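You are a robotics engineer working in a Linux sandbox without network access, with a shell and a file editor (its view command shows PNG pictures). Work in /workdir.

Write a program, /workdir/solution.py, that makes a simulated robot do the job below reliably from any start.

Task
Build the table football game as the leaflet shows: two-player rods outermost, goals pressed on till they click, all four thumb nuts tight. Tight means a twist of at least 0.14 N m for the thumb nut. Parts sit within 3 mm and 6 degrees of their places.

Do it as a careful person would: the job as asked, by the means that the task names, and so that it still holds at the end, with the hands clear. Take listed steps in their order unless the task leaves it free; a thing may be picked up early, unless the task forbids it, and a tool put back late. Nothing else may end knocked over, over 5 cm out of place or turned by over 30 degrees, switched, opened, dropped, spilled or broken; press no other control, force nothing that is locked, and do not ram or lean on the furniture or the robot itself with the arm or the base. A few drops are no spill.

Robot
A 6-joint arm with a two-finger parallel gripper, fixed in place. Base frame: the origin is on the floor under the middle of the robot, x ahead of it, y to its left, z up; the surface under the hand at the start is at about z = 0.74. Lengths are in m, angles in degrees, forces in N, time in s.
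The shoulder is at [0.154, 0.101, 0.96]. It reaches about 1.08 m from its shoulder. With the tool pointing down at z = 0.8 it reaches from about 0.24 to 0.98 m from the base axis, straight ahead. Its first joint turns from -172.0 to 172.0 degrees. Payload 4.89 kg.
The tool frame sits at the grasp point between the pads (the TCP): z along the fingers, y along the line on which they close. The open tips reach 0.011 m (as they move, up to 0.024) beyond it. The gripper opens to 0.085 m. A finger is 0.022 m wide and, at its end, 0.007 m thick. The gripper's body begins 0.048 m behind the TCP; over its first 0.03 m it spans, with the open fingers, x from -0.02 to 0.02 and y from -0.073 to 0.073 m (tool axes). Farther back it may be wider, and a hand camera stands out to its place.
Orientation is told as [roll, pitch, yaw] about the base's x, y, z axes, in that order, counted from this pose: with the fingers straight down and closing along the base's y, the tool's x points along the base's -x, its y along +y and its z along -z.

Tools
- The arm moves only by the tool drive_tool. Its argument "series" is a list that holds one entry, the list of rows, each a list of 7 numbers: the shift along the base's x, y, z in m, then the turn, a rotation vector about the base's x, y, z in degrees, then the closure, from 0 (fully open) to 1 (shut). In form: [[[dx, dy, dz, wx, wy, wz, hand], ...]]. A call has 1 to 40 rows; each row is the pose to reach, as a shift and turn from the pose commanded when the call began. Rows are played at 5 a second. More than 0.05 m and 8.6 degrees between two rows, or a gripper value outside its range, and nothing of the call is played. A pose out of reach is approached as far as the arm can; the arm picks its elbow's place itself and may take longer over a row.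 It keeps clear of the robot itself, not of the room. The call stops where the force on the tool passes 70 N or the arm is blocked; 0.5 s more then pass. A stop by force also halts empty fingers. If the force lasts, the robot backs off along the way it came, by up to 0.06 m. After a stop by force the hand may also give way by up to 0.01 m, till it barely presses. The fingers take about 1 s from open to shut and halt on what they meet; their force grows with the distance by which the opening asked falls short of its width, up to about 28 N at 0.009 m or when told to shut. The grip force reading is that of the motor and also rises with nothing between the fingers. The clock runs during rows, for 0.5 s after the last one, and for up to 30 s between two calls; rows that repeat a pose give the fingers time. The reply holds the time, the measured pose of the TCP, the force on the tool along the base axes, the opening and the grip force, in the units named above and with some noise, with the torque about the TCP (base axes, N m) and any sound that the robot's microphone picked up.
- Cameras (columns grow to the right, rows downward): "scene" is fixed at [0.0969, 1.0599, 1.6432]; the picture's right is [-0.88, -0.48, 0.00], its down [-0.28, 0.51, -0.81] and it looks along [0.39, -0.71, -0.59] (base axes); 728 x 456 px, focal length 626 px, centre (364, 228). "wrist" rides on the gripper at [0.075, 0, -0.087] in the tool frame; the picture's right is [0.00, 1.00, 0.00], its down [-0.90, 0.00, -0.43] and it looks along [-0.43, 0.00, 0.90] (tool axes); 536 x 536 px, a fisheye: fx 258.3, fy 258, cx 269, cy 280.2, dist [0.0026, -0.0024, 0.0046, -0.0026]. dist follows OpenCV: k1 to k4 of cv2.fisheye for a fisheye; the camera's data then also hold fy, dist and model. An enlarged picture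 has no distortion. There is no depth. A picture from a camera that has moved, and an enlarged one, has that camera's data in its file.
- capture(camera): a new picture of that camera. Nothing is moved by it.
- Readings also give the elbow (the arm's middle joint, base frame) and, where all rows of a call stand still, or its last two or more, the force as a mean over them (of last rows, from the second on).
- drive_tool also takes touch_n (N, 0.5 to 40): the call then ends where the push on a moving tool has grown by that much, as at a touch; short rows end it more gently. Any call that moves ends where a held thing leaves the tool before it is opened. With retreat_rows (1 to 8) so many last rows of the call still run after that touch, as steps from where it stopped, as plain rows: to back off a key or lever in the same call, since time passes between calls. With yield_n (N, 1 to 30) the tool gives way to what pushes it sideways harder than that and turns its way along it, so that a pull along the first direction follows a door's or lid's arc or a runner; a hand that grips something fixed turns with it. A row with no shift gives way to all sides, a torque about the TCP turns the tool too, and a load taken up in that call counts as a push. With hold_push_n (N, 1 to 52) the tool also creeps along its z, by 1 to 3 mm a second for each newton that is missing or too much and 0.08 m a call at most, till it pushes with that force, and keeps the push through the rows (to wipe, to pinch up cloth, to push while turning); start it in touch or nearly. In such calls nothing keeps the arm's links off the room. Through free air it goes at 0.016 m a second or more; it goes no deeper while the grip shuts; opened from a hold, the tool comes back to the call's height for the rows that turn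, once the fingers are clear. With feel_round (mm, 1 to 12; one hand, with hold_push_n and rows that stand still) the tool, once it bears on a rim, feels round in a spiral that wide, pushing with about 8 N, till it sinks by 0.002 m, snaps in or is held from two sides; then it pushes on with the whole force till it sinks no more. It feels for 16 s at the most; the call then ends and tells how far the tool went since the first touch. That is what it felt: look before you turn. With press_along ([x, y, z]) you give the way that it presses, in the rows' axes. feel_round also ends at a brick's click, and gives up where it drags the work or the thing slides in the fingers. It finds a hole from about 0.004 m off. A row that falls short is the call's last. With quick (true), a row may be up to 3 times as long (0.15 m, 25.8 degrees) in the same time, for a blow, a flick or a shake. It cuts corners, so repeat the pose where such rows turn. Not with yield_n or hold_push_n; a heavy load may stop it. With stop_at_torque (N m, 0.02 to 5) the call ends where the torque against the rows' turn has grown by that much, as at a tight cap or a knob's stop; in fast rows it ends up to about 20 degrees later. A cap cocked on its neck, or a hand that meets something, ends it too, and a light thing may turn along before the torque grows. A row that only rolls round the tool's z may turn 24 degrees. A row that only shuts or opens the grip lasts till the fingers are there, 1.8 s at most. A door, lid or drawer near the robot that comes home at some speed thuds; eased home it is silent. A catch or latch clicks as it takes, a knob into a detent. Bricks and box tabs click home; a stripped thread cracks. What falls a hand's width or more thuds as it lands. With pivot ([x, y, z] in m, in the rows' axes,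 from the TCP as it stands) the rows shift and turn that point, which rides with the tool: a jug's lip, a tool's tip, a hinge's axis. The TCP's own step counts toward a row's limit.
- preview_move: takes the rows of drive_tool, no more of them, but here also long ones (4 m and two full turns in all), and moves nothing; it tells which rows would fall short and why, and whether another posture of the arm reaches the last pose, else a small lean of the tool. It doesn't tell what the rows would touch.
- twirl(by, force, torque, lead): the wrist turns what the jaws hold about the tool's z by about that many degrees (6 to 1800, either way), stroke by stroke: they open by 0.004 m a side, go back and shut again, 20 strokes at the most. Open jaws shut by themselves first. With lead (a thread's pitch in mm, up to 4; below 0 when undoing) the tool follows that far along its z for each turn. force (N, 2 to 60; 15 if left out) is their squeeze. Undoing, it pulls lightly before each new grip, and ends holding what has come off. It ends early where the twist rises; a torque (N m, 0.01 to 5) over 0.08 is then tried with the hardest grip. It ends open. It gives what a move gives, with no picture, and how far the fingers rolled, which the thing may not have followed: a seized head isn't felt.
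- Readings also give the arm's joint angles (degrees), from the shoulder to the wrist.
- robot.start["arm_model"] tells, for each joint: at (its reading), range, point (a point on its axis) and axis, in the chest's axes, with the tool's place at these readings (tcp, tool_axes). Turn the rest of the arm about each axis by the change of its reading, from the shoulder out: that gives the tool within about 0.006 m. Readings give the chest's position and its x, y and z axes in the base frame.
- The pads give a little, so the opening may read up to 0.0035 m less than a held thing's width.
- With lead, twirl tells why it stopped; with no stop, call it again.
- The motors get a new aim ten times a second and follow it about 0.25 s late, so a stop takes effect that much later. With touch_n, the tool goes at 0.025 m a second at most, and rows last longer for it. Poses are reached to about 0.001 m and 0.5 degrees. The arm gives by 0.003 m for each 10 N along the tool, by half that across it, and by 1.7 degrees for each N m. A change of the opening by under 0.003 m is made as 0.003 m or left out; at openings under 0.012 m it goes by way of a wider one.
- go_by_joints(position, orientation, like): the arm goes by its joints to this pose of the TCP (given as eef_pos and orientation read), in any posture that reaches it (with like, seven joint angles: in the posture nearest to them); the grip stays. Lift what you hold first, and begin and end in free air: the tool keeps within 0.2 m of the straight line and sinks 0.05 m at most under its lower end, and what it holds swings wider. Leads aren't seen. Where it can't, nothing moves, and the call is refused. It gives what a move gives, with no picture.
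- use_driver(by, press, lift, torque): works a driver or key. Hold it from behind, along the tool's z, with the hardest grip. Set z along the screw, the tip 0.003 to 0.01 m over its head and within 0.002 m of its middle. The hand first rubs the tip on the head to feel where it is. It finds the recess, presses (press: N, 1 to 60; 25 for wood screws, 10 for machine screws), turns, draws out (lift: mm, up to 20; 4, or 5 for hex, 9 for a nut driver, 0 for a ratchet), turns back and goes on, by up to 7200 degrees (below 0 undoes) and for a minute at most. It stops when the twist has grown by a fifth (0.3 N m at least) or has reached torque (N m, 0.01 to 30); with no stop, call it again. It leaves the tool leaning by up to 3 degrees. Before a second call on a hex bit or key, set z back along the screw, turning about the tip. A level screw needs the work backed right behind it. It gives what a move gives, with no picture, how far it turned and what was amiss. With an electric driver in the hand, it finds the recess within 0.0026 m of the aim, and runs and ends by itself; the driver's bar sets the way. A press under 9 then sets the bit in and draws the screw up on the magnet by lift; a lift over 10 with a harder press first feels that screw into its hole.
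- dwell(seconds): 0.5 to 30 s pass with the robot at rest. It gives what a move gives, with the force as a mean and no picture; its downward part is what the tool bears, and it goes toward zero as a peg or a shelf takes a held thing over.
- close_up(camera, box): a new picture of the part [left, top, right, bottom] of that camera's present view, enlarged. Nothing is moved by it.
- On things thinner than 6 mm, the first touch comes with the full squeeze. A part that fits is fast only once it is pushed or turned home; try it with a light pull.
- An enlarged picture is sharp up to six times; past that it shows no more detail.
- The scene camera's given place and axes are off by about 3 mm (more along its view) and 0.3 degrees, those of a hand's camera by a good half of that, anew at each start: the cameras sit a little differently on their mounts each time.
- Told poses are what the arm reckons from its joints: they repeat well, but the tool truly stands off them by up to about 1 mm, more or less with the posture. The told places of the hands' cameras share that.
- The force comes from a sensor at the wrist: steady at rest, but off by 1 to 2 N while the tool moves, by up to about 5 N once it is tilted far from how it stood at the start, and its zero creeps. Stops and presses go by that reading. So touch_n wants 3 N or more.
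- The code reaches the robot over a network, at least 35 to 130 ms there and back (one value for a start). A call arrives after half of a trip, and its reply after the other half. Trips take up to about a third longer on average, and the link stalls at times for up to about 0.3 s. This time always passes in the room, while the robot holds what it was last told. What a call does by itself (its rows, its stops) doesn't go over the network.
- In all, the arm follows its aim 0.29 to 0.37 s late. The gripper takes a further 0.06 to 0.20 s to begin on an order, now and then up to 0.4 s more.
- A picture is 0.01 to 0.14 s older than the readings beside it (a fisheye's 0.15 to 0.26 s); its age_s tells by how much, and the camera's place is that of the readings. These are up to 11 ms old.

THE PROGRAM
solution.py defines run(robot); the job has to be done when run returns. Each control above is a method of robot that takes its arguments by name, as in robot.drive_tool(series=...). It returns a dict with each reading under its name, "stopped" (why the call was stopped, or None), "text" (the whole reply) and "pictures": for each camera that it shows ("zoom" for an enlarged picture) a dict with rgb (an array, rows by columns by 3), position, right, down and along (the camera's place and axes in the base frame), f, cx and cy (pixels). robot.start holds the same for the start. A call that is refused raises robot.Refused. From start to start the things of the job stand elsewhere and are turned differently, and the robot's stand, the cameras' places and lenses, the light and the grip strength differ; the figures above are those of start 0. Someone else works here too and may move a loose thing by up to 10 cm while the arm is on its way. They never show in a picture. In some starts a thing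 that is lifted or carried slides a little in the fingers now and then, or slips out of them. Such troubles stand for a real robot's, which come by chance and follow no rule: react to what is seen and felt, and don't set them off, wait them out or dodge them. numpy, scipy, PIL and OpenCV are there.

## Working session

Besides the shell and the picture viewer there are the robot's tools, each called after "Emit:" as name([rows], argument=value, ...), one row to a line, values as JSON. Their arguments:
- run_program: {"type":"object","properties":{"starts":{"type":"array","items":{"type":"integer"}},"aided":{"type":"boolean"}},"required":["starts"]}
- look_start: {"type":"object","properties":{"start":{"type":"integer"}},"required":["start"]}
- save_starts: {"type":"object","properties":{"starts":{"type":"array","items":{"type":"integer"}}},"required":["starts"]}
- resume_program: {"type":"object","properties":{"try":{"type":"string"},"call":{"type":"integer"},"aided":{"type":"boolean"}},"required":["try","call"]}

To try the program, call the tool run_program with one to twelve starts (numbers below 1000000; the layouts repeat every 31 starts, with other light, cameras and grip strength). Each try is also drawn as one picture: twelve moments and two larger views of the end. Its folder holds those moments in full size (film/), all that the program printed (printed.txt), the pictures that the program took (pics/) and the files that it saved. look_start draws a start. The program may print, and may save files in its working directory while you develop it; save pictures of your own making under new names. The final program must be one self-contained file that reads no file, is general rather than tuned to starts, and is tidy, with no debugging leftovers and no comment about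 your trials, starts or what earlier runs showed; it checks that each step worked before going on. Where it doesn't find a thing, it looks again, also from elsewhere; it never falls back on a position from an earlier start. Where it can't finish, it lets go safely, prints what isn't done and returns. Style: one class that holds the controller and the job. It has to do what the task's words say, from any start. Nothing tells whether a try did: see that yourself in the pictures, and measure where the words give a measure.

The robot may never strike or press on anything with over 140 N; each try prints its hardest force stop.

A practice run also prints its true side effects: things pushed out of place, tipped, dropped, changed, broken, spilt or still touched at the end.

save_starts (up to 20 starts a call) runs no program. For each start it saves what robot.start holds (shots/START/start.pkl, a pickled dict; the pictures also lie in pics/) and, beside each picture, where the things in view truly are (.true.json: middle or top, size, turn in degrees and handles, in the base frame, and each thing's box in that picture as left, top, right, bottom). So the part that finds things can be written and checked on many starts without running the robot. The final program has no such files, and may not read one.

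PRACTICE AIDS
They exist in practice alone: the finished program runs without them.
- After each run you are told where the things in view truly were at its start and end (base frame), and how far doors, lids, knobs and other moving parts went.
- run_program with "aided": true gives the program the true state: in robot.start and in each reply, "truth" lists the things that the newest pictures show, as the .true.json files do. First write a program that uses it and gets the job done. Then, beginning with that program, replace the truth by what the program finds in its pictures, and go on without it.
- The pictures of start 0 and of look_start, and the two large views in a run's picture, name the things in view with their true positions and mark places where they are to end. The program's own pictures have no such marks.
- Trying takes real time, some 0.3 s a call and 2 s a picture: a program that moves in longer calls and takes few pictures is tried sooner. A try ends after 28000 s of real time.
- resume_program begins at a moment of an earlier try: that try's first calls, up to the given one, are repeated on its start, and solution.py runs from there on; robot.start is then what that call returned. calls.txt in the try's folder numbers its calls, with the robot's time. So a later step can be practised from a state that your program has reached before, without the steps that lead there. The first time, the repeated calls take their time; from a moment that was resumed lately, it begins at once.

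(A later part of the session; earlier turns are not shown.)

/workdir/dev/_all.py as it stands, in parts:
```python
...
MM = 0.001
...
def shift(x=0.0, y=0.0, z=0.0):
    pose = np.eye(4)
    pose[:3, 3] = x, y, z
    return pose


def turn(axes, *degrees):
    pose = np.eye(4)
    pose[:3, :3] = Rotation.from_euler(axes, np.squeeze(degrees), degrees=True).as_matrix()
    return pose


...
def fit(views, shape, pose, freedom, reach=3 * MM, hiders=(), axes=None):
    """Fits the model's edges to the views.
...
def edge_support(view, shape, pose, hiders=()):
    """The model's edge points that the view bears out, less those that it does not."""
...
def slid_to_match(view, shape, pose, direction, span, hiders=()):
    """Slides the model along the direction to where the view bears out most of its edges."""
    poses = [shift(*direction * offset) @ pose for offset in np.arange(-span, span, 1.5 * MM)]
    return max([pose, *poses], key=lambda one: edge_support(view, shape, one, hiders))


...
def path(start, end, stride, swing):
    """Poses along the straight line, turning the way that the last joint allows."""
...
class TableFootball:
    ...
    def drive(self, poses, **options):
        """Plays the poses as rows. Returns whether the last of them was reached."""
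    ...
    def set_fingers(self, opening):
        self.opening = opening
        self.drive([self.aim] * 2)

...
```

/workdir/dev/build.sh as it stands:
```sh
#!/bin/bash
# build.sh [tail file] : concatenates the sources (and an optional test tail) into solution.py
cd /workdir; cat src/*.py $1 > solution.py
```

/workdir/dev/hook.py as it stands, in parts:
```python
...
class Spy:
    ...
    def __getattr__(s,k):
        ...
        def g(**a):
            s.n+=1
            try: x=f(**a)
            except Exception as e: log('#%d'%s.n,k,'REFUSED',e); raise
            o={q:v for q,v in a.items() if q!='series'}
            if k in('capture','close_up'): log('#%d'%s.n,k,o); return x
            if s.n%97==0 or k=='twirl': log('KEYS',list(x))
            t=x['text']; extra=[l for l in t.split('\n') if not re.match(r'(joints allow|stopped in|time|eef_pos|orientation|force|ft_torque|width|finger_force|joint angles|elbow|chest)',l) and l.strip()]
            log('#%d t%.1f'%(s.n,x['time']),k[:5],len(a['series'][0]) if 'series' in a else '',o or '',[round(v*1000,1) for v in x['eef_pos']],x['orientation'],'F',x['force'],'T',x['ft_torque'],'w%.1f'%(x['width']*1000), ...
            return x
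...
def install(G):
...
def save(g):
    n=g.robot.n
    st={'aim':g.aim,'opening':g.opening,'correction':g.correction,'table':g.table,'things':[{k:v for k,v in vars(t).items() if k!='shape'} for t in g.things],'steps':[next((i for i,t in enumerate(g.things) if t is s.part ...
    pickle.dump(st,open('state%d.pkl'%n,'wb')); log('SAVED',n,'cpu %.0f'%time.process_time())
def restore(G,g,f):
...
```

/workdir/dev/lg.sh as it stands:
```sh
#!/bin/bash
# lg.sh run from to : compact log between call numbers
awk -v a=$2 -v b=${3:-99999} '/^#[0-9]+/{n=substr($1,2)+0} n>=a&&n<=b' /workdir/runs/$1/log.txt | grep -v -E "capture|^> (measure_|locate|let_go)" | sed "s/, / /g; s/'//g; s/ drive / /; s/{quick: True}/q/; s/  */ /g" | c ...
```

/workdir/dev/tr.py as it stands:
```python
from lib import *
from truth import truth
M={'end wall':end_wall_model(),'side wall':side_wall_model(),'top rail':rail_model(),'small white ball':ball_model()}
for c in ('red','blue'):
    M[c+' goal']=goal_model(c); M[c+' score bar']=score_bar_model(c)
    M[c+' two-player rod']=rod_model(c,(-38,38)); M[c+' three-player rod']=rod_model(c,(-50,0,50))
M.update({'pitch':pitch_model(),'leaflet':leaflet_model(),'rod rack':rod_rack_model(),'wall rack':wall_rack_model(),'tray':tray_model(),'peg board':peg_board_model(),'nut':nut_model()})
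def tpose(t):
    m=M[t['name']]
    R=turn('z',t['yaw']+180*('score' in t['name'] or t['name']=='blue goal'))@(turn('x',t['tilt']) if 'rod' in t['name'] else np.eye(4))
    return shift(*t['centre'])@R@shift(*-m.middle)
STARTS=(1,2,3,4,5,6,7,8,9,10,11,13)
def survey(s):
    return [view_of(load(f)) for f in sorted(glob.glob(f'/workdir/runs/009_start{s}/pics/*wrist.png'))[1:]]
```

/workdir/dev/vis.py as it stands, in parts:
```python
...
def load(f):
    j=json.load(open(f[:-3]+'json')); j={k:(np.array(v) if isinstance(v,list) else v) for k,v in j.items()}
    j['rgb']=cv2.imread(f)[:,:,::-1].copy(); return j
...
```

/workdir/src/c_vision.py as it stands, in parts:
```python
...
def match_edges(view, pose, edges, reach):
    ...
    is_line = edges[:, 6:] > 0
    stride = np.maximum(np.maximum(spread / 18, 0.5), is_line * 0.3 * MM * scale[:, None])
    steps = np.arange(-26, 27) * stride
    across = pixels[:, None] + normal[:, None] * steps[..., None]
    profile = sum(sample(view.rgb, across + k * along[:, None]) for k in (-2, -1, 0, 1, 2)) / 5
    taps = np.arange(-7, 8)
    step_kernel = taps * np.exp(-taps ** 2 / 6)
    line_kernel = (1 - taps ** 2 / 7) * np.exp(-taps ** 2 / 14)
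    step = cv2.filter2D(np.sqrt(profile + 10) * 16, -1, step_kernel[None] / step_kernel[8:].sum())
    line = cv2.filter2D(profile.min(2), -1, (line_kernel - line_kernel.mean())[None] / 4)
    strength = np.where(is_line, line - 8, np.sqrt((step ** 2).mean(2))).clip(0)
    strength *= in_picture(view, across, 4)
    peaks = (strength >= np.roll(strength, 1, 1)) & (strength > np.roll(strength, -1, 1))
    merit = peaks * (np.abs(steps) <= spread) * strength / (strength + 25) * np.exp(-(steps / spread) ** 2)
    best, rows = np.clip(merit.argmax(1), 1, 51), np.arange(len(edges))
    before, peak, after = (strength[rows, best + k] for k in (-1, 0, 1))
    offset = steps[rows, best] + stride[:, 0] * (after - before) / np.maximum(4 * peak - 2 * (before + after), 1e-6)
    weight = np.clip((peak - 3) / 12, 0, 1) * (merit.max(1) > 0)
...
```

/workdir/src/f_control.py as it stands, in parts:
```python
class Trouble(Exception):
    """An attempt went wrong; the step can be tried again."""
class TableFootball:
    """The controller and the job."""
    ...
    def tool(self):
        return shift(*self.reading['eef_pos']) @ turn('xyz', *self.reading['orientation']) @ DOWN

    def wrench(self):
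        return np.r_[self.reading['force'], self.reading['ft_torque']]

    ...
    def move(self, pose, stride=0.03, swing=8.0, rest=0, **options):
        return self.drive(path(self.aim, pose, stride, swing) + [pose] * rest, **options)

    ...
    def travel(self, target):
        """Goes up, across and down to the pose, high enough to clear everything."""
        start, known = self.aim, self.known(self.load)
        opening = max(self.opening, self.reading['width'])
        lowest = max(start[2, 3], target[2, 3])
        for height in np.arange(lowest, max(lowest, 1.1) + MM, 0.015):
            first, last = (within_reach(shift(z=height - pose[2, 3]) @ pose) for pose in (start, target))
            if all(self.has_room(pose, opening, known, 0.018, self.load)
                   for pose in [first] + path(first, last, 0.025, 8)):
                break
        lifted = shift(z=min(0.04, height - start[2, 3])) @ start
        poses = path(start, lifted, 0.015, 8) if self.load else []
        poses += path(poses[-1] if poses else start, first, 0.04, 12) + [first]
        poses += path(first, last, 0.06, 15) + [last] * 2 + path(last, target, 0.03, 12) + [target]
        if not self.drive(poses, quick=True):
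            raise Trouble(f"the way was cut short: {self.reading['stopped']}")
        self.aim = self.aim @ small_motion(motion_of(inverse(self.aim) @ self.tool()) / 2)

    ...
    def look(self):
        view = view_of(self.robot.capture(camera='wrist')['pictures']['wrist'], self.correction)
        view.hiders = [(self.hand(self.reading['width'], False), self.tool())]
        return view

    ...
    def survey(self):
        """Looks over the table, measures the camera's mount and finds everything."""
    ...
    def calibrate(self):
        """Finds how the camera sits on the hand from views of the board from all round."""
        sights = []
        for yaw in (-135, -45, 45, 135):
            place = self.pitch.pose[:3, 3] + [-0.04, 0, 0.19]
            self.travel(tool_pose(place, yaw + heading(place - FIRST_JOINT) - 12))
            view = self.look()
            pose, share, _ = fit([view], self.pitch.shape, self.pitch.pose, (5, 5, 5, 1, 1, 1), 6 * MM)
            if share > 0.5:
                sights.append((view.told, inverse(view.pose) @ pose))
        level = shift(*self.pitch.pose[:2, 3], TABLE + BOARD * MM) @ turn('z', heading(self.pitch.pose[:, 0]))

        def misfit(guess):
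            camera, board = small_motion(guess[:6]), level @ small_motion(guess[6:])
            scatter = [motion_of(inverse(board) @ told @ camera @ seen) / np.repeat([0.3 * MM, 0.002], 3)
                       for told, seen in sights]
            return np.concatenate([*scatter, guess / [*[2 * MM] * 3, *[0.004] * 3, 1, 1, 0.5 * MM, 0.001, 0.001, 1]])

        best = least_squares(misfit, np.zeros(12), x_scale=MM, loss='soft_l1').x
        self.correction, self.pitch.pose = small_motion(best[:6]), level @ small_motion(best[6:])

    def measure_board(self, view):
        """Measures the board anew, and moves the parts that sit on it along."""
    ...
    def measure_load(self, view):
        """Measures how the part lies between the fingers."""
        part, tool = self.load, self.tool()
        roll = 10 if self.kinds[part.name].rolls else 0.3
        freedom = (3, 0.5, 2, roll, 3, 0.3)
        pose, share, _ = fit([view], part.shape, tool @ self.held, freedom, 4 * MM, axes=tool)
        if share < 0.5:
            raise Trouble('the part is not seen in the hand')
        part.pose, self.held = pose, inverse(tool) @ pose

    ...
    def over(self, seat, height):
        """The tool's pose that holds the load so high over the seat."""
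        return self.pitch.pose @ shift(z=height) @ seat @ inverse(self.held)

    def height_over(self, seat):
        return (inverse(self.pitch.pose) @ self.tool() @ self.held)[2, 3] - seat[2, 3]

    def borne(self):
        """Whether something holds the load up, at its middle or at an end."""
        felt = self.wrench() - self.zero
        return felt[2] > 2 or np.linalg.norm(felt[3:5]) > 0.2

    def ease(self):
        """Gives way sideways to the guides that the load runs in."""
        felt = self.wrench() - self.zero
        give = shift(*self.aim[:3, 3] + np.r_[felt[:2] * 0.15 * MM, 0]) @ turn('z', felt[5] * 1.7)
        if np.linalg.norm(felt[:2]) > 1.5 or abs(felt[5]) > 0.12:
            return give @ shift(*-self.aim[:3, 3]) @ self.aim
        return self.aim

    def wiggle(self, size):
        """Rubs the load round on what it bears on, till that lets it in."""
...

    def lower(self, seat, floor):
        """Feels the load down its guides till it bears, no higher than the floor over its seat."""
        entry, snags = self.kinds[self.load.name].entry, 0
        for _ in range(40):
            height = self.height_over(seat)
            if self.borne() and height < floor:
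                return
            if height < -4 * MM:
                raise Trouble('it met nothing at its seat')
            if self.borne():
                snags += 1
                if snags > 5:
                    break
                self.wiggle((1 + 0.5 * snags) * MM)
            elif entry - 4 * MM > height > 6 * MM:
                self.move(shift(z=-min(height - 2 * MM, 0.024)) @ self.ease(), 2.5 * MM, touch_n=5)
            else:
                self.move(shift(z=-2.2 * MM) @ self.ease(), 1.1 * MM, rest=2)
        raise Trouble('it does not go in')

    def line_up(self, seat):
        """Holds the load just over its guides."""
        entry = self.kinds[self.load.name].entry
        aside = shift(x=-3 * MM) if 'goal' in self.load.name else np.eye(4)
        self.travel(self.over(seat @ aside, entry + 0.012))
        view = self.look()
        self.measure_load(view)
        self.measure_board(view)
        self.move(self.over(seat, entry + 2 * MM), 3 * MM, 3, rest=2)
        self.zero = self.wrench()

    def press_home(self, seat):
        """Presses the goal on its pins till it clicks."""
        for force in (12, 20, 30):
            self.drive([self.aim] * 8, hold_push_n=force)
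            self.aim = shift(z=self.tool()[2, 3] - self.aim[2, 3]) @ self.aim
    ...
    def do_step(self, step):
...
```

View /workdir/dev/a.png

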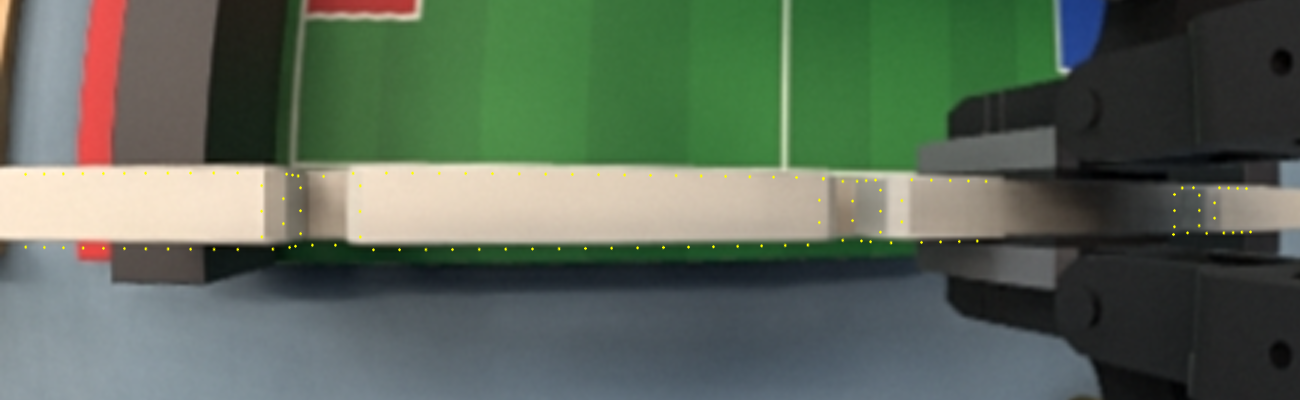

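```bash
cd /workdir && python3 - <<'E'
p='src/c_vision.py'; s=open(p).read()
s=s.replace("""    step = cv2.filter2D(np.sqrt(profile + 10) * 16, -1, step_kernel[None] / step_kernel[8:].sum())
""","""    gain = 8 / np.sqrt(profile[:, 18:35].mean(1, keepdims=True) + 10)
    step = cv2.filter2D(profile * gain, -1, step_kernel[None] / step_kernel[8:].sum())
""")
open(p,'w').write(s)
E
cd dev && python3 s3.py | sed 's/np.float64//'
```

```text
['/workdir/runs/011_start1/pics/077_wrist.png', '/workdir/runs/011_start1/pics/080_wrist.png', '/workdir/runs/011_start1/pics/085_wrist.png']
(0.0746 -0.0009 -0.0869 | -25.47 0.09 90.07) (0.0751 -0.0006 -0.0874 | -25.41 0.06 90.07)
(3, 0.5, 2, 0.3, 3, 0.3) 4 (-0.0006 -0.0004 0.0464 | -179.89 0.03 179.85) 0.83 257
(3, 0.5, 2, 0.3, 3, 0.3) 2 (-0.0006 -0.0004 0.0464 | -179.89 0.03 179.85) 0.83 257
(3, 0.5, 2, 0.3, 3, 0.3) 1 (-0.0006 -0.0004 0.0464 | -179.89 0.03 179.85) 0.83 257
(1, 0.5, 1, 0.3, 0.3, 0.3) 4 (-0.0006 -0.0004 0.0465 | -179.89 0.01 179.85) 0.83 257
(1, 0.5, 1, 0.3, 0.3, 0.3) 2 (-0.0006 -0.0004 0.0465 | -179.89 0.00 179.85) 0.83 257
(1, 0.5, 1, 0.3, 0.3, 0.3) 1 (-0.0006 -0.0004 0.0465 | -179.89 0.00 179.85) 0.83 257
(0.3, 0.3, 0.3, 0.1, 0.1, 0.1) 4 (-0.0005 -0.0005 0.0468 | -179.97 -0.03 179.87) 0.81 257
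(0.3, 0.3, 0.3, 0.1, 0.1, 0.1) 2 (-0.0005 -0.0005 0.0468 | -179.97 -0.03 179.87) 0.81 257
(0.3, 0.3, 0.3, 0.1, 0.1, 0.1) 1 (-0.0005 -0.0005 0.0468 | -179.97 -0.03 179.87) 0.81 257
('cross', (-101.7), 50) 5 [0.3 1. ]
('cross', (-99.7), 40) 5 [1.21 1.  ]
('cross', (-99.7), 48) 5 [0.32 1.  ]
('cross', (-90.3), 50) 5 [-1.46  1.  ]
('cross', (-37.7), 50) 5 [1.1 1. ]
('cross', (-28.3), 40) 5 [0.44 0.24]
('cross', (-28.3), 48) 5 [0.84 1.  ]
('cross', (-26.3), 50) 5 [0.96 1.  ]
('cross', (26.3), 50) 5 [0.   0.11]
('cross', (35.7), 48) 5 [1.05 1.  ]
('cross', (37.7), 50) 5 [1.15 1.  ]
('long', -128, -4, 50) 16 [-0.77  1.  ]
('long', -128, 4, 50) 16 [-0.8  1. ]
('long', -96, -4, 40) 3 [-0.58  1.  ]
('long', -96, -4, 50) 13 [-0.98  1.  ]
('long', -96, 4, 40) 3 [-0.73  1.  ]
('long', -96, 4, 50) 13 [-0.62  1.  ]
('long', -64, -4, 50) 21 [-1.06  1.  ]
('long', -64, 4, 50) 21 [-0.59  1.  ]
('long', -32, -4, 40) 2 [-0.46  1.  ]
('long', -32, -4, 50) 14 [-1.  1.]
('long', -32, 4, 40) 2 [-0.28  1.  ]
('long', -32, 4, 50) 14 [-0.5  1. ]
('long', 0, -4, 50) 2 [-0.6  1. ]
('long', 0, 4, 50) 2 [-0.43  1.  ]
('long', 32, -4, 50) 7 [-0.6  1. ]
('long', 32, 4, 50) 7 [-0.15  1.  ]
('long', 64, -4, 50) 1 [-0.62  1.  ]
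('long', 64, 4, 50) 1 [-0.08  1.  ]
```

```bash
cd /workdir && python3 - <<'E'
p='src/c_vision.py'; s=open(p).read()
s=s.replace("""    gain = 8 / np.sqrt(profile[:, 18:35].mean(1, keepdims=True) + 10)
    step = cv2.filter2D(profile * gain, -1,""","""    light = (profile + 10) ** 2.2
    gain = 8 / 2.2 / light[:, 18:35].mean(1, keepdims=True) ** (1.7 / 2.2)
    step = cv2.filter2D(light * gain, -1,""")
open(p,'w').write(s)
E
cd dev && python3 s3.py | sed 's/np.float64//' | tail -n +3
```

```text
(3, 0.5, 2, 0.3, 3, 0.3) 4 (0.0014 -0.0005 0.0449 | -179.88 -0.84 179.80) 0.81 254
(3, 0.5, 2, 0.3, 3, 0.3) 2 (-0.0006 -0.0005 0.0464 | -179.90 0.10 179.85) 0.91 258
(3, 0.5, 2, 0.3, 3, 0.3) 1 (-0.0006 -0.0005 0.0464 | -179.90 0.10 179.85) 0.91 258
(1, 0.5, 1, 0.3, 0.3, 0.3) 4 (0.0009 -0.0005 0.0454 | -179.85 0.12 179.84) 0.82 257
(1, 0.5, 1, 0.3, 0.3, 0.3) 2 (-0.0006 -0.0005 0.0464 | -179.90 0.04 179.84) 0.91 258
(1, 0.5, 1, 0.3, 0.3, 0.3) 1 (-0.0006 -0.0005 0.0464 | -179.90 0.04 179.84) 0.91 258
(0.3, 0.3, 0.3, 0.1, 0.1, 0.1) 4 (-0.0003 -0.0005 0.0472 | -179.97 -0.00 179.87) 0.8 259
(0.3, 0.3, 0.3, 0.1, 0.1, 0.1) 2 (-0.0003 -0.0005 0.0473 | -179.97 0.01 179.87) 0.81 259
(0.3, 0.3, 0.3, 0.1, 0.1, 0.1) 1 (-0.0002 -0.0005 0.0475 | -179.97 0.01 179.87) 0.81 261
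('cross', (-101.7), 50) 5 [0.28 1.  ]
('cross', (-99.7), 40) 5 [1.23 1.  ]
('cross', (-99.7), 48) 5 [0.29 1.  ]
('cross', (-90.3), 50) 5 [-1.42  1.  ]
('cross', (-37.7), 50) 5 [1.06 1.  ]
('cross', (-28.3), 40) 5 [0.43 0.23]
('cross', (-28.3), 48) 5 [0.89 1.  ]
('cross', (-26.3), 50) 5 [0.94 1.  ]
('cross', (26.3), 50) 5 [-0.37  0.1 ]
('cross', (35.7), 48) 5 [1.13 1.  ]
('cross', (37.7), 50) 5 [1.19 1.  ]
('long', -128, -4, 50) 16 [-0.72  1.  ]
('long', -128, 4, 50) 16 [-0.89  1.  ]
('long', -96, -4, 40) 3 [-0.57  1.  ]
('long', -96, -4, 50) 13 [-0.9  1. ]
('long', -96, 4, 40) 3 [-0.88  1.  ]
('long', -96, 4, 50) 13 [-0.78  1.  ]
('long', -64, -4, 50) 21 [-0.96  1.  ]
('long', -64, 4, 50) 21 [-0.72  1.  ]
('long', -32, -4, 40) 2 [-0.97  1.  ]
('long', -32, -4, 50) 14 [-0.92  1.  ]
('long', -32, 4, 40) 2 [-0.41  1.  ]
('long', -32, 4, 50) 14 [-0.64  1.  ]
('long', 0, -4, 50) 2 [-0.55  1.  ]
('long', 0, 4, 50) 2 [-0.53  1.  ]
('long', 32, -4, 50) 7 [-0.44  1.  ]
('long', 32, 4, 50) 7 [-0.32  1.  ]
('long', 64, -4, 50) 1 [-0.48  1.  ]
('long', 64, 4, 50) 1 [-0.26  1.  ]
```

```bash
cd /workdir && python3 - <<'E'
p='src/f_control.py'; s=open(p).read()
s=s.replace("""        return np.r_[self.reading['force'], self.reading['ft_torque']]""","""        return np.r_[self.reading.get('mean force', self.reading['force']), self.reading['ft_torque']]""")
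s=s.replace("path(last, target, 0.03, 12) + [target]","path(last, target, 0.03, 12) + [target] * 2")
a=s.index("        roll = 10 if self.kinds"); b=s.index("        if share < 0.5:\n            raise Trouble('the part is not seen")
s=s[:a]+'''        freedom = (2, 0.8, 2, 10 if self.kinds[part.name].rolls else 0.3, 2, 0.3)
        pose, share, _ = fit([view], part.shape, tool @ self.held, freedom, 2 * MM, axes=tool)
        support = 1.05 * max(edge_support(view, part.shape, pose), 0) + 10
        slips = [tool @ shift(z=drop) @ turn('y', tilt) @ self.held
                 for drop in (0, 6 * MM) for tilt in (0, -5, 5, -12, 12)]
        for start in [slid_to_match(view, part.shape, pose, tool[:3, 0], 0.02), *slips]:
            other, other_share, _ = fit([view], part.shape, start, (4, 0.8, 4, freedom[3], 4, 0.3), 4 * MM, axes=tool)
            if edge_support(view, part.shape, other) > support:
                pose, share, support = other, other_share, edge_support(view, part.shape, other)
'''+s[b:]
a=s.index("    def lower(self"); b=s.index("    def line_up")
s=s[:a]+'''    def lower(self, seat, floor):
        """Feels the load down its guides till it bears, no higher than the floor over its seat."""
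        entry, snags, caught = self.kinds[self.load.name].entry, [], False
        for _ in range(50):
            height = self.height_over(seat)
            if self.borne() and height < floor:
                return
            if height < -4 * MM:
                raise Trouble('it met nothing at its seat')
            if caught or self.borne():
                snags = [earlier for earlier in snags if earlier < height + 4 * MM] + [height]
                if len(snags) > 5:
                    break
                self.wiggle((1 + 0.5 * len(snags)) * MM)
                caught = False
            elif entry - 4 * MM > height > 6 * MM:
                caught = not self.move(shift(z=-min(height - 2 * MM, 0.024)) @ self.ease(), 2.5 * MM, touch_n=5)
            else:
                self.move(shift(z=-2.2 * MM) @ self.ease(), 1.1 * MM, rest=2)
        raise Trouble('it does not go in')

'''+s[b:]
s=s.replace("""        view = self.look()
        self.measure_load(view)
        self.measure_board(view)
        self.move(self.over(seat, entry + 2 * MM), 3 * MM, 3, rest=2)
        self.zero = self.wrench()
""","""        self.zero = self.wrench()
        view = self.look()
        self.measure_load(view)
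        self.measure_board(view)
        self.move(self.over(seat, entry + 1.5 * MM), 3 * MM, 3, rest=2)
""")
open(p,'w').write(s)
p='dev/hook.py'; s=open(p).read()
s=s.replace("(joints allow|","(mean force|joints allow|").replace("'F',x['force']","'F',x.get('mean force',x['force'])")
s=s.replace("'steps':[next","'zero':0,'steps':[next")
open(p,'w').write(s)
E
cat > dev/t1.py <<'E'


def run(robot):
    import sys; sys.path.insert(0,'/workdir/dev'); import hook
    hook.install(globals())
    g=TableFootball(hook.Spy(robot))
    if robot.start['time']>1:
        hook.restore(globals(),g,open('/workdir/dev/resume.txt').read().strip())
    else:
        g.survey(); hook.save(g)
    for step in g.steps[:13]:
        if step.part is None: g.do_step(step)
E
echo /workdir/runs/011_start1/state61.pkl > dev/resume.txt; dev/build.sh dev/t1.py; python3 -c "import solution"
```

```text
(no output)
```

Emit:
resume_program(try="011_start1", call=61)

```text
start 1: the program ran to its end; ended at 683 s after 189 calls; force stops 0; side effects: none; picture: runs/012_start1/film.png
truly, at the start (base frame, m): end wall middle [0.719, -0.3, 0.768], turned 79.0 degrees; side wall middle [0.675, -0.466, 0.773], turned -4.0 degrees; top rail middle [0.667, -0.576, 0.769], turned -4.0 degrees; red score bar middle [0.491, 0.333, 0.753], turned -65.0 degrees; small white ball middle [0.85, 0.387, 0.75], turned 70.0 degrees; end wall middle [0.783, -0.367, 0.768], turned -88.0 degrees; side wall middle [0.671, -0.522, 0.773], turned -4.0 degrees; top rail middle [0.663, -0.629, 0.769], turned -4.0 degrees; blue score bar middle [0.503, 0.43, 0.753], turned -16.0 degrees; small white ball middle [0.743, 0.562, 0.75], turned -177.0 degrees; red two-player rod middle [0.697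, 0.25, 0.78], turned -90.0 degrees; blue three-player rod middle [0.697, 0.35, 0.78], turned -90.0 degrees; red three-player rod middle [0.578, 0.179, 0.768], turned -99.0 degrees; blue two-player rod middle [0.697, 0.3, 0.78], turned -90.0 degrees; red goal middle [0.737, 0.465, 0.757], turned 147.0 degrees; blue goal middle [0.619, 0.457, 0.757], turned 163.0 degrees
truly, at the end (base frame, m): end wall middle [0.714, -0.206, 0.788], turned 90.0 degrees; side wall middle [0.802, -0.061, 0.785], turned -90.0 degrees; top rail middle [0.801, -0.06, 0.815], turned 90.0 degrees; red score bar middle [0.491, 0.333, 0.753], turned -65.0 degrees; small white ball middle [0.85, 0.387, 0.75], turned 70.0 degrees; end wall middle [0.714, 0.084, 0.788], turned -90.0 degrees; side wall middle [0.626, -0.061, 0.785], turned 90.0 degrees; top rail middle [0.626, -0.061, 0.815], turned 90.0 degrees; blue score bar middle [0.503, 0.43, 0.753], turned -16.0 degrees; small white ball middle [0.743, 0.562, 0.75], turned -177.0 degrees; red two-player rod middle [0.688, 0.035, 0.793], turned -90.0 degrees; blue three-player rod middle [0.738, -0.029, 0.793], turned 90.0 degrees; red three-player rod middle [0.688, -0.093, 0.793], turned -90.0 degrees; blue two-player rod middle [0.739, -0.157, 0.793], turned 90.0 degrees; red goal middle [0.713, 0.113, 0.777], turned -90.0 degrees; blue goal middle [0.713, -0.234, 0.777], turned -90.0 degrees
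```

```bash
cd /workdir && dev/lg.sh 012_start1 0 999 150 | grep -v -E '^ view|^> (pick|fit_in|check)|^ board' | sed 's/{touch_n: \([0-9]*\)}/t\1/; s/ w[0-9.]* g4[0-9]//; s/STOP stopped in row/STOP/; s/: the force on.*//' | awk 'NR<=75'
```

```text
> do_step side wall
#62 t142.9 12 q [674.2 -466.8 880.5] [-0.1 0.0 -3.7] F [-0.12 -0.55 0.35] T [0.05 0.0 0.02] w26.0 g0 
 True (674.6 -466.1 748.4 | -0.06 -0.10 -4.16) share 0.95 n 518
#64 t148.7 15 t7 [674.8 -465.8 794.9] [-0.1 0.0 -4.2] F [-0.3 -0.7 1.1] T [0.09 -0.03 0.02] w26.0 g0 
#65 t150.4 2 [674.7 -465.8 794.9] [-0.1 0.0 -4.2] F [-0.3 -0.43 0.91] T [0.02 -0.01 0.02] 
#66 t155.0 19 q [800.9 -60.2 868.7] [-0.2 -0.1 -90.0] F [0.14 -0.78 -0.4] T [0.1 -0.05 0.02] 
 held (-0.6 -0.3 46.1 | 179.99 0.17 179.85) share 0.82 n 255
#68 t157.8 6 [801.2 -60.9 857.9] [-0.2 -0.1 -89.9] F [-0.37 -0.19 -0.19] T [0.02 -0.03 0.03] 
#69 t159.3 4 [801.4 -61.0 856.1] [-0.2 0.3 -89.9] F [-0.22 -0.81 1.2] T [0.28 -0.03 0.03] 
#70 t160.8 4 [801.3 -61.1 855.1] [-0.1 0.6 -89.9] F [-0.23 -1.43 3.37] T [0.52 -0.01 0.03] 
> wiggle 
#71 t164.9 17 [801.0 -61.4 853.0] [-0.2 0.4 -90.3] F [-0.5 0.1 -0.3] T [0.06 0.03 0.08] 
#72 t166.4 4 [801.7 -61.3 851.2] [-0.1 0.3 -90.4] F [-0.16 -0.86 -0.08] T [0.12 -0.03 0.01] 
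#73 t169.1 10 t5 [801.4 -60.5 827.3] [-0.1 0.3 -90.4] F [0.5 -0.5 -0.2] T [0.06 0.07 0.01] 
#74 t171.4 8 t5 [801.5 -60.6 808.1] [-0.1 0.2 -90.4] F [0.0 -0.3 0.3] T [-0.02 0.02 0.01] 
#75 t172.9 4 [801.5 -60.7 807.0] [-0.1 -0.3 -90.4] F [0.0 0.68 2.86] T [-0.35 0.05 0.01] 
#76 t174.2 2 [801.5 -60.6 806.0] [-0.4 0.1 -90.4] F [0.12 -0.26 1.0] T [0.08 0.01 0.01] w18.0 g0 
#77 t175.8 4 [801.5 -60.7 845.8] [-0.3 0.1 -90.4] F [0.3 -0.6 -0.2] T [0.09 0.05 0.01] w18.0 g0 
#78 t178.1 8 q [801.1 -60.7 875.6] [-0.4 0.1 -90.4] F [-0.43 -0.57 0.09] T [0.06 -0.03 0.0] w18.0 g0 
 off (0.3 0.3 0.3 | -0.14 -0.12 -0.30) share 0.94 n 478 None
SAVED 79 cpu 4
> do_step side wall
#80 t182.1 15 q [669.7 -522.4 879.9] [0.1 0.1 175.8] F [0.19 -0.33 0.62] T [0.02 0.05 0.0] w26.0 g0 
 True (669.8 -522.3 748.6 | -0.12 0.19 -4.18) share 0.95 n 516
#82 t188.1 15 t7 [670.5 -522.3 794.9] [0.4 -0.3 175.8] F [-0.1 -0.2 1.2] T [0.02 -0.01 0.0] w26.0 g0 
#83 t189.8 2 [670.5 -522.3 794.8] [0.4 -0.3 175.8] F [-0.42 -0.05 1.04] T [-0.01 -0.03 0.0] 
#84 t194.4 19 q [625.1 -60.6 868.2] [0.1 -0.1 -89.9] F [0.09 -0.56 -0.01] T [0.09 -0.02 0.01] 
 held (-0.2 -0.3 45.9 | -179.98 0.03 -0.07) share 0.82 n 255
#86 t197.1 6 [625.1 -60.6 858.0] [0.1 -0.1 -89.9] F [0.4 -0.4 0.41] T [0.04 0.05 0.02] 
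#87 t198.6 4 [625.3 -60.7 856.8] [0.1 -0.3 -89.9] F [-0.02 -0.64 3.26] T [0.16 0.09 -0.09] 
> wiggle 
#88 t202.7 17 [625.3 -60.7 855.7] [0.2 0.1 -90.0] F [-0.2 -0.7 -0.4] T [0.09 -0.02 -0.01] 
#89 t204.3 4 [625.3 -60.6 853.0] [0.2 0.1 -90.0] F [-0.07 -0.85 -0.5] T [0.13 -0.04 0.0] 
#90 t205.8 4 [625.4 -60.4 851.0] [0.2 0.1 -90.0] F [0.25 -0.35 -0.04] T [0.02 0.06 0.01] 
#91 t208.5 10 t5 [625.4 -60.5 827.5] [0.2 0.1 -90.0] F [-0.3 -0.6 0.1] T [0.07 -0.05 0.02] 
#92 t210.8 8 t5 [625.2 -60.9 808.1] [0.2 0.1 -90.0] F [0.3 -0.2 0.3] T [0.02 0.04 0.03] 
#93 t212.3 4 [625.4 -60.9 806.7] [0.2 -0.3 -90.0] F [0.1 -0.26 2.86] T [-0.16 0.02 0.05] 
#94 t213.6 2 [625.3 -60.9 805.7] [0.2 -0.3 -90.0] F [-0.22 -0.53 1.66] T [0.05 -0.04 0.02] w18.0 g0 
#95 t215.2 4 [625.0 -60.2 846.4] [0.2 -0.3 -90.0] F [-0.4 -0.5 0.6] T [0.06 -0.05 0.0] w18.0 g0 
#96 t217.5 8 q [624.7 -60.5 875.8] [0.2 -0.3 -90.0] F [-0.03 -0.38 0.46] T [0.06 0.02 0.01] w18.0 g0 
 off (-0.6 0.3 0.0 | 0.51 0.10 -0.03) share 0.96 n 478 None
SAVED 97 cpu 7
> do_step red goal
#98 t222.8 16 q [736.8 464.3 852.8] [0.0 0.3 -33.2] F [0.52 -0.1 0.39] T [0.03 0.05 0.01] w84.0 g0 
 True (736.9 464.3 740.5 | 0.01 -0.03 146.87) share 0.90 n 313
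#100 t227.5 15 t7 [736.9 464.2 769.3] [0.0 0.3 -33.2] F [0.6 -0.3 0.5] T [0.04 0.08 0.02] w84.0 g0 
#101 t229.8 2 [736.9 464.2 769.7] [0.0 0.3 -33.2] F [0.22 -0.41 1.04] T [0.05 0.04 0.02] 
#102 t234.9 21 q [712.6 116.2 808.1] [-0.2 0.2 90.1] F [0.58 -0.51 0.35] T [0.08 0.02 0.03] 
 held (-0.1 1.0 29.5 | -179.92 -0.08 -0.01) share 0.34 n 386
#104 t237.8 6 [713.6 112.3 797.6] [-0.1 0.2 90.1] F [-0.04 -0.08 0.58] T [-0.04 -0.01 0.01] 
#105 t239.3 4 [713.7 112.2 795.6] [-0.1 0.2 90.1] F [-0.28 -0.28 0.82] T [-0.01 -0.01 0.01] 
#106 t240.8 4 [713.7 112.8 795.0] [0.0 0.1 90.0] F [-0.55 0.17 4.88] T [0.06 0.06 -0.01] 
> press_home 
#107 t243.1 8 {hold_push_n: 12} [713.6 112.9 794.8] [0.0 0.1 90.0] F [-2.84 -0.09 11.13] T [0.05 -0.13 -0.05] 
#108 t245.4 8 {hold_push_n: 20} [713.2 113.3 789.5] [0.0 0.2 90.0] F [-5.68 1.9 15.72] T [-0.04 0.1 -0.04] heard: snap
#109 t247.7 8 {hold_push_n: 30} [713.3 113.3 789.4] [0.0 0.1 90.0] F [-9.33 2.06 28.28] T [-0.02 0.25 -0.07] 
#110 t250.1 2 [713.2 113.3 789.5] [0.0 0.1 90.0] F [-0.13 -0.25 0.67] T [0.0 -0.02 0.01] w76.0 g0 
#111 t251.6 4 [713.7 112.6 817.3] [0.0 0.1 90.0] F [-0.3 -0.5 -0.1] T [0.05 -0.04 0.01] w76.0 g0 
#112 t253.9 8 q [713.5 112.5 846.8] [0.0 0.1 90.0] F [0.25 0.03 0.42] T [-0.02 0.09 -0.01] w76.0 g0 
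 off (0.1 0.0 -0.1 | -0.49 -0.66 0.48) share 0.96 n 91 None
SAVED 113 cpu 9
> do_step blue goal
#114 t257.5 13 q [618.6 455.8 848.0] [0.3 0.1 163.9] F [-0.11 -0.04 0.47] T [0.03 -0.01 0.02] w84.0 g0 
 True (617.8 456.4 740.3 | 0.00 0.06 -16.25) share 0.91 n 311
#116 t262.1 15 t7 [618.1 456.6 766.4] [0.3 0.1 163.9] F [0.1 -0.1 1.2] T [0.02 0.01 0.02] w84.0 g0 
#117 t263.8 2 [618.2 456.5 766.5] [0.1 -0.2 163.9] F [-0.14 -0.29 1.15] T [0.02 0.02 0.01] 
#118 t268.0 17 q [675.8 31.8 862.2] [-0.2 0.0 7.4] F [-0.1 -0.3 0.3] T [0.03 -0.01 0.0] 
#119 t271.4 13 q [712.6 -237.4 802.1] [0.2 0.1 -89.6] F [0.1 -0.73 0.34] T [0.05 -0.02 0.01] 
 held (0.2 -0.3 26.0 | -179.97 -0.21 0.12) share 0.33 n 364
#121 t274.1 6 [713.6 -233.9 792.9] [0.2 0.1 -89.5] F [0.38 -0.43 0.29] T [0.03 0.08 0.0] 
#122 t275.6 4 [713.2 -233.7 791.6] [0.0 0.1 -89.6] F [-0.31 0.17 2.82] T [0.01 0.13 0.01] 
> wiggle 
#123 t279.7 17 [713.4 -234.0 790.1] [-0.2 -0.1 -89.9] F [-1.8 -0.9 0.2] T [0.02 0.02 0.01] 
#124 t281.4 5 [713.4 -234.0 788.1] [-0.1 -0.1 -89.9] F [-0.4 -0.59 0.48] T [0.04 0.01 0.01] 
#125 t282.9 4 [713.4 -234.0 787.6] [-0.1 -0.1 -89.9] F [-1.05 -0.25 4.0] T [0.1 0.02 0.01] 
```

View /workdir/runs/012_start1/film.png

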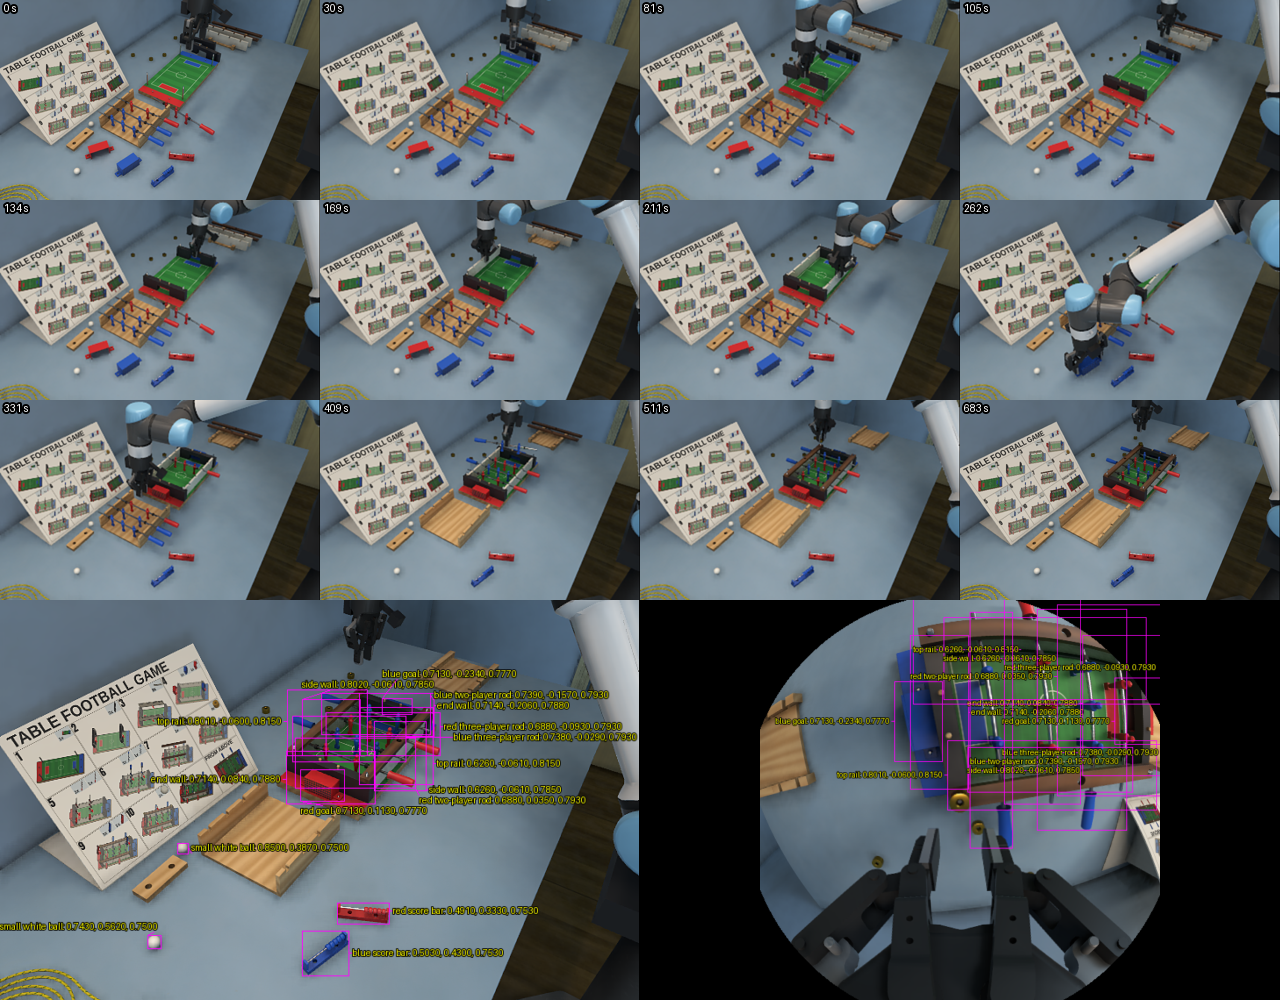

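```bash
cd /workdir && cat > dev/lg.sh <<'E'
#!/bin/bash
# lg.sh run from to : compact log between call numbers
awk -v a=$2 -v b=${3:-99999} '/^#[0-9]+/{n=substr($1,2)+0} n>=a&&n<=b' /workdir/runs/$1/log.txt | grep -v -E "capture|^> (measure_|locate|let_go|pick|fit_in|check)|^  view|^KEYS" | sed "s/, / /g; s/'//g; s/ drive / /; s/{quick: True}/q/; s/  */ /g; s/{touch_n: \([0-9]*\)}/t\1/; s/ g4[0-9]//; s/ g0//; s/STOP stopped in row/STOP/; s/: the force on.*//; s/ t[0-9]*\.[0-9] / /" | cut -c1-${4:-200}
E
dev/lg.sh 012_start1 126 132; dev/lg.sh 012_start1 133 152 | grep -v '^ board'; grep -E '^(> do_step|   off|> wiggle|   held)' runs/012_start1/log.txt | tail -32; dev/lg.sh 012_start1 234 999 600; grep KEYS runs/012_start1/log.txt | tail -1
```

```text
#126 8 {hold_push_n: 12} [713.3 -234.2 787.6] [0.0 -0.1 -89.9] F [-2.9 0.73 10.85] T [0.11 0.02 0.0] w66.0 
#127 8 {hold_push_n: 20} [713.1 -234.1 786.4] [0.0 -0.2 -89.9] F [-5.07 2.17 18.33] T [0.1 0.12 0.01] w66.0 heard: snap
#128 8 {hold_push_n: 30} [713.1 -234.1 786.4] [0.0 -0.2 -89.9] F [-7.53 3.84 28.47] T [0.11 0.17 -0.03] w66.0 
#129 2 [713.1 -234.1 786.4] [0.0 -0.3 -90.0] F [-0.05 -0.51 0.68] T [0.03 -0.01 0.01] w76.0 
#130 4 [712.5 -234.0 813.3] [-0.2 0.2 -90.0] F [-0.2 -0.3 -0.1] T [0.04 -0.02 0.0] w76.0 
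#131 8 q [712.9 -234.0 843.3] [-0.2 0.2 -90.0] F [-0.21 -0.24 0.18] T [0.04 -0.03 0.0] w76.0 
 board (712.7 -60.3 760.1 | -0.02 -0.12 -89.94) share 1.00 n 334
 off (-0.1 0.1 0.3 | 0.05 -0.08 -0.01) share 0.92 n 90 None
SAVED 132 cpu 11
> do_step red three-player rod
#133 15 q [578.8 178.1 869.8] [0.3 0.2 -8.8] F [0.24 -0.05 0.44] T [0.06 0.05 0.01] w24.0 
 True (602.9 174.6 778.8 | -0.23 0.57 -99.28) share 0.89 n 540
#135 14 t7 [578.5 178.6 791.5] [0.3 0.2 -9.3] F [0.1 -0.7 0.7] T [0.1 0.01 0.0] w24.0 
#136 2 [578.5 178.6 791.5] [0.3 0.2 -9.3] F [0.08 -0.41 0.79] T [0.04 -0.01 0.0] w5.6 g39 
#137 17 q [687.9 -92.7 834.8] [-0.1 0.1 0.3] F [0.25 -0.37 -0.24] T [0.04 0.01 0.01] w5.6 
 held (-24.5 0.2 11.2 | -179.23 0.08 -90.12) share 0.85 n 306
#139 6 [688.0 -92.6 825.3] [0.1 0.6 0.0] F [-0.03 -0.31 0.32] T [0.04 0.01 0.01] w5.6 
#140 4 [688.1 -92.5 822.7] [0.1 0.6 0.0] F [0.22 -0.34 0.38] T [-0.01 0.04 0.01] w5.6 
#141 4 [688.2 -92.6 821.1] [0.1 0.6 0.0] F [0.05 -0.06 0.24] T [0.01 -0.01 0.02] w5.6 
#142 4 [688.2 -92.5 818.6] [0.1 0.6 0.0] F [-0.12 0.09 0.26] T [-0.05 -0.02 0.01] w5.6 
#143 4 [688.2 -92.7 817.0] [0.1 0.4 0.0] F [0.27 -0.2 1.19] T [0.01 -0.09 0.01] w5.6 
#144 4 [688.4 -92.7 816.7] [0.0 0.3 0.0] F [-0.63 0.08 4.54] T [0.01 -0.1 0.02] w5.6 g39 
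#145 2 [688.5 -92.7 816.9] [0.1 0.3 0.0] F [-0.01 -0.19 0.52] T [0.0 0.0 0.01] w16.0 
#146 4 [688.6 -93.0 854.1] [0.1 0.8 0.0] F [-0.1 -0.5 0.1] T [0.06 -0.01 0.0] w16.0 
#147 8 q [688.8 -92.7 884.0] [0.2 0.9 0.0] F [-0.09 -0.01 0.07] T [0.02 0.01 0.0] w16.0 
 off (0.3 0.7 0.4 | -0.35 -0.10 -0.10) share 0.72 n 531 None
SAVED 148 cpu 13
> do_step red two-player rod
#149 13 q [706.1 250.0 889.6] [0.0 -0.3 0.2] F [-0.29 0.1 0.26] T [0.05 -0.08 0.0] w24.0 
 True (722.1 249.1 790.8 | -0.37 0.30 -89.97) share 0.86 n 504
#151 15 t7 [707.9 248.8 805.2] [0.4 0.0 -0.3] F [-0.1 -0.4 0.5] T [0.05 -0.02 0.01] w24.0 
#152 2 [708.0 249.0 806.2] [0.1 0.4 -0.2] F [-0.34 -0.14 0.41] T [0.02 -0.06 0.04] w6.0 
> do_step side wall
   held (-0.2 -0.3 45.9 | -179.98 0.03 -0.07) share 0.82 n 255
> wiggle 
   off (-0.6 0.3 0.0 | 0.51 0.10 -0.03) share 0.96 n 478 None
> do_step red goal
   held (-0.1 1.0 29.5 | -179.92 -0.08 -0.01) share 0.34 n 386
   off (0.1 0.0 -0.1 | -0.49 -0.66 0.48) share 0.96 n 91 None
> do_step blue goal
   held (0.2 -0.3 26.0 | -179.97 -0.21 0.12) share 0.33 n 364
> wiggle 
   off (-0.1 0.1 0.3 | 0.05 -0.08 -0.01) share 0.92 n 90 None
> do_step red three-player rod
   held (-24.5 0.2 11.2 | -179.23 0.08 -90.12) share 0.85 n 306
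   off (0.3 0.7 0.4 | -0.35 -0.10 -0.10) share 0.72 n 531 None
> do_step red two-player rod
   held (-14.0 -0.4 15.5 | 179.81 0.36 -90.09) share 0.84 n 296
   off (0.1 0.1 0.1 | -0.23 0.12 -0.37) share 0.68 n 515 None
> do_step blue three-player rod
   held (-25.4 0.8 12.9 | -178.65 0.79 -90.04) share 0.63 n 330
   off (-0.2 0.6 0.7 | -0.25 0.00 -0.19) share 0.69 n 532 None
> do_step blue two-player rod
   held (-16.4 0.7 15.3 | -179.91 -0.44 -90.01) share 0.73 n 317
   off (-0.8 -0.1 0.5 | -0.18 0.54 0.32) share 0.73 n 547 None
> do_step top rail
   held (-0.8 -0.3 24.6 | 180.00 -0.78 -0.12) share 0.88 n 288
   off (0.5 0.0 -0.3 | 0.00 0.17 0.22) share 0.96 n 479 None
> do_step top rail
   held (-0.1 -0.3 23.2 | -180.00 -0.18 -0.16) share 0.90 n 279
   off (-0.1 -0.2 0.5 | 0.06 0.17 0.16) share 0.97 n 480 None
> do_step thumb nut
   held (1.0 -0.2 27.0 | 178.26 0.46 104.99) share 0.39 n 92
   off (-0.7 -0.1 1.6 | -1.20 0.11 -0.00) share 0.87 n 94 None
 board (713.2 -60.7 760.2 | 0.04 0.02 -89.88) share 1.00 n 192
 off (-0.1 -0.2 0.5 | 0.06 0.17 0.16) share 0.97 n 480 None
SAVED 234 cpu 27
> do_step thumb nut
#235 13 q [918.1 -116.7 850.4] [-0.1 0.1 -82.4] F [0.18 -0.54 0.42] T [0.06 -0.04 0.02] w38.4 
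 True (918.5 -115.8 742.6 | 0.00 0.00 0.00) share 0.85 n 94
#237 15 t7 [918.8 -116.2 768.6] [0.0 -0.3 -75.2] F [-0.4 -0.2 0.7] T [0.03 -0.04 0.01] w38.4 
#238 2 [918.8 -116.2 768.6] [0.0 -0.3 -75.2] F [0.01 -0.16 0.74] T [0.01 -0.01 0.01] w19.6 
#239 15 q [802.0 -206.1 866.3] [0.1 0.1 -30.1] F [-0.5 -0.2 0.8] T [0.03 -0.07 0.01] w19.6 
 held (1.0 -0.2 27.0 | 178.26 0.46 104.99) share 0.39 n 92
 board (712.6 -60.5 760.3 | 0.04 -0.05 -89.94) share 0.89 n 312
#241 6 [802.4 -206.1 857.0] [-0.1 1.5 -30.1] F [-0.6 -0.2 0.5] T [0.02 -0.08 0.0] w19.6 
#242 4 [802.0 -205.5 854.6] [-0.2 1.5 -30.1] F [-1.4 1.0 -0.1] T [0.01 0.04 -0.01] w19.6 
#243 4 [802.0 -205.5 854.6] [-0.2 1.4 -30.1] F [-1.5 0.9 3.6] T [-0.02 0.06 -0.02] w19.6 
> tighten 
#244 twirl {by: 1800 force: 15 torque: 0.2 lead: 1} [802.6 -205.9 851.3] [-1.8 -1.0 -179.3] F [-0.53 -0.62 0.66] T [0.04 -0.09 0.0] w29.6 fingers rolled: 1050.0 strokes: 7
#245 twirl {by: 1800 force: 15 torque: 0.2 lead: 1} [802.0 -205.2 849.6] [-1.6 -0.3 -178.9] F [-0.3 -0.7 0.76] T [0.05 -0.07 0.01] w29.6 fingers rolled: 900.0 strokes: 6
#246 twirl {by: 1800 force: 15 torque: 0.2 lead: 1} [801.3 -205.9 849.6] [1.6 1.0 -8.9] F [-0.14 -0.47 0.47] T [0.08 -0.01 0.01] w29.6 STOP the twist at the wrist rose to the torque asked for fingers rolled: 238.0 strokes: 4 stopped: the twist at the wrist rose to the torque asked for
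#247 2 [801.3 -205.9 849.6] [1.6 1.0 -8.9] F [-0.18 -0.51 0.46] T [0.06 -0.05 0.01] w29.6 
#248 4 [801.8 -206.6 889.5] [1.6 1.0 -8.9] F [-0.2 -0.8 -0.1] T [0.13 -0.03 -0.01] w29.6 
#249 8 q [801.7 -206.9 919.4] [1.6 1.0 -8.9] F [-0.24 -0.51 0.11] T [0.06 -0.03 0.0] w29.6 
 board (712.6 -60.7 760.4 | 0.05 -0.03 -89.83) share 0.82 n 293
 off (-0.7 -0.1 1.6 | -1.20 0.11 -0.00) share 0.87 n 94 None
SAVED 250 cpu 29
KEYS ['stopped', 'text', 'time', 'eef_pos', 'orientation', 'force', 'mean force', 'ft_torque', 'width', 'finger_force', 'joint angles', 'elbow', 'chest position', 'chest axes', 'fingers rolled', 'strokes', 'pictures']
```

```bash
cd /workdir && cat > dev/t2.py <<'E'


def run(robot):
    g=TableFootball(robot)
    g.set_fingers(0)
    print(g.reading['ft_torque'],g.reading['width'],g.reading['orientation'])
    for k in range(14):
        g.drive([g.aim@turn('z',2.5)]*2)
        print(k,g.reading['orientation'][2],g.reading['ft_torque'][2],g.reading['force'],[l for l in g.reading['text'].split('\n') if 'heard' in l])
    for k in range(14):
        g.drive([g.aim@turn('z',5),g.aim@turn('z',10),g.aim@turn('z',10)])
        print(k,g.reading['orientation'][2],g.reading['ft_torque'][2],g.reading['force'],[l for l in g.reading['text'].split('\n') if 'heard' in l])
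E
dev/build.sh dev/t2.py; grep -h -A12 -i '"name": "[a-z ]*nut' -r shots --include=*.true.json | head -20; grep -c . runs/012_start1/calls.txt; sed -n 244,248p runs/012_start1/calls.txt; sed -n 183,186p runs/012_start1/calls.txt
```

```text
250
244 580.2 s twirl
245 642.6 s twirl
246 678.2 s twirl
247 679.5 s drive_tool
248 681.0 s drive_tool
183 396.1 s drive_tool
184 398.1 s drive_tool
185 398.1 s capture
186 402.7 s drive_tool
```

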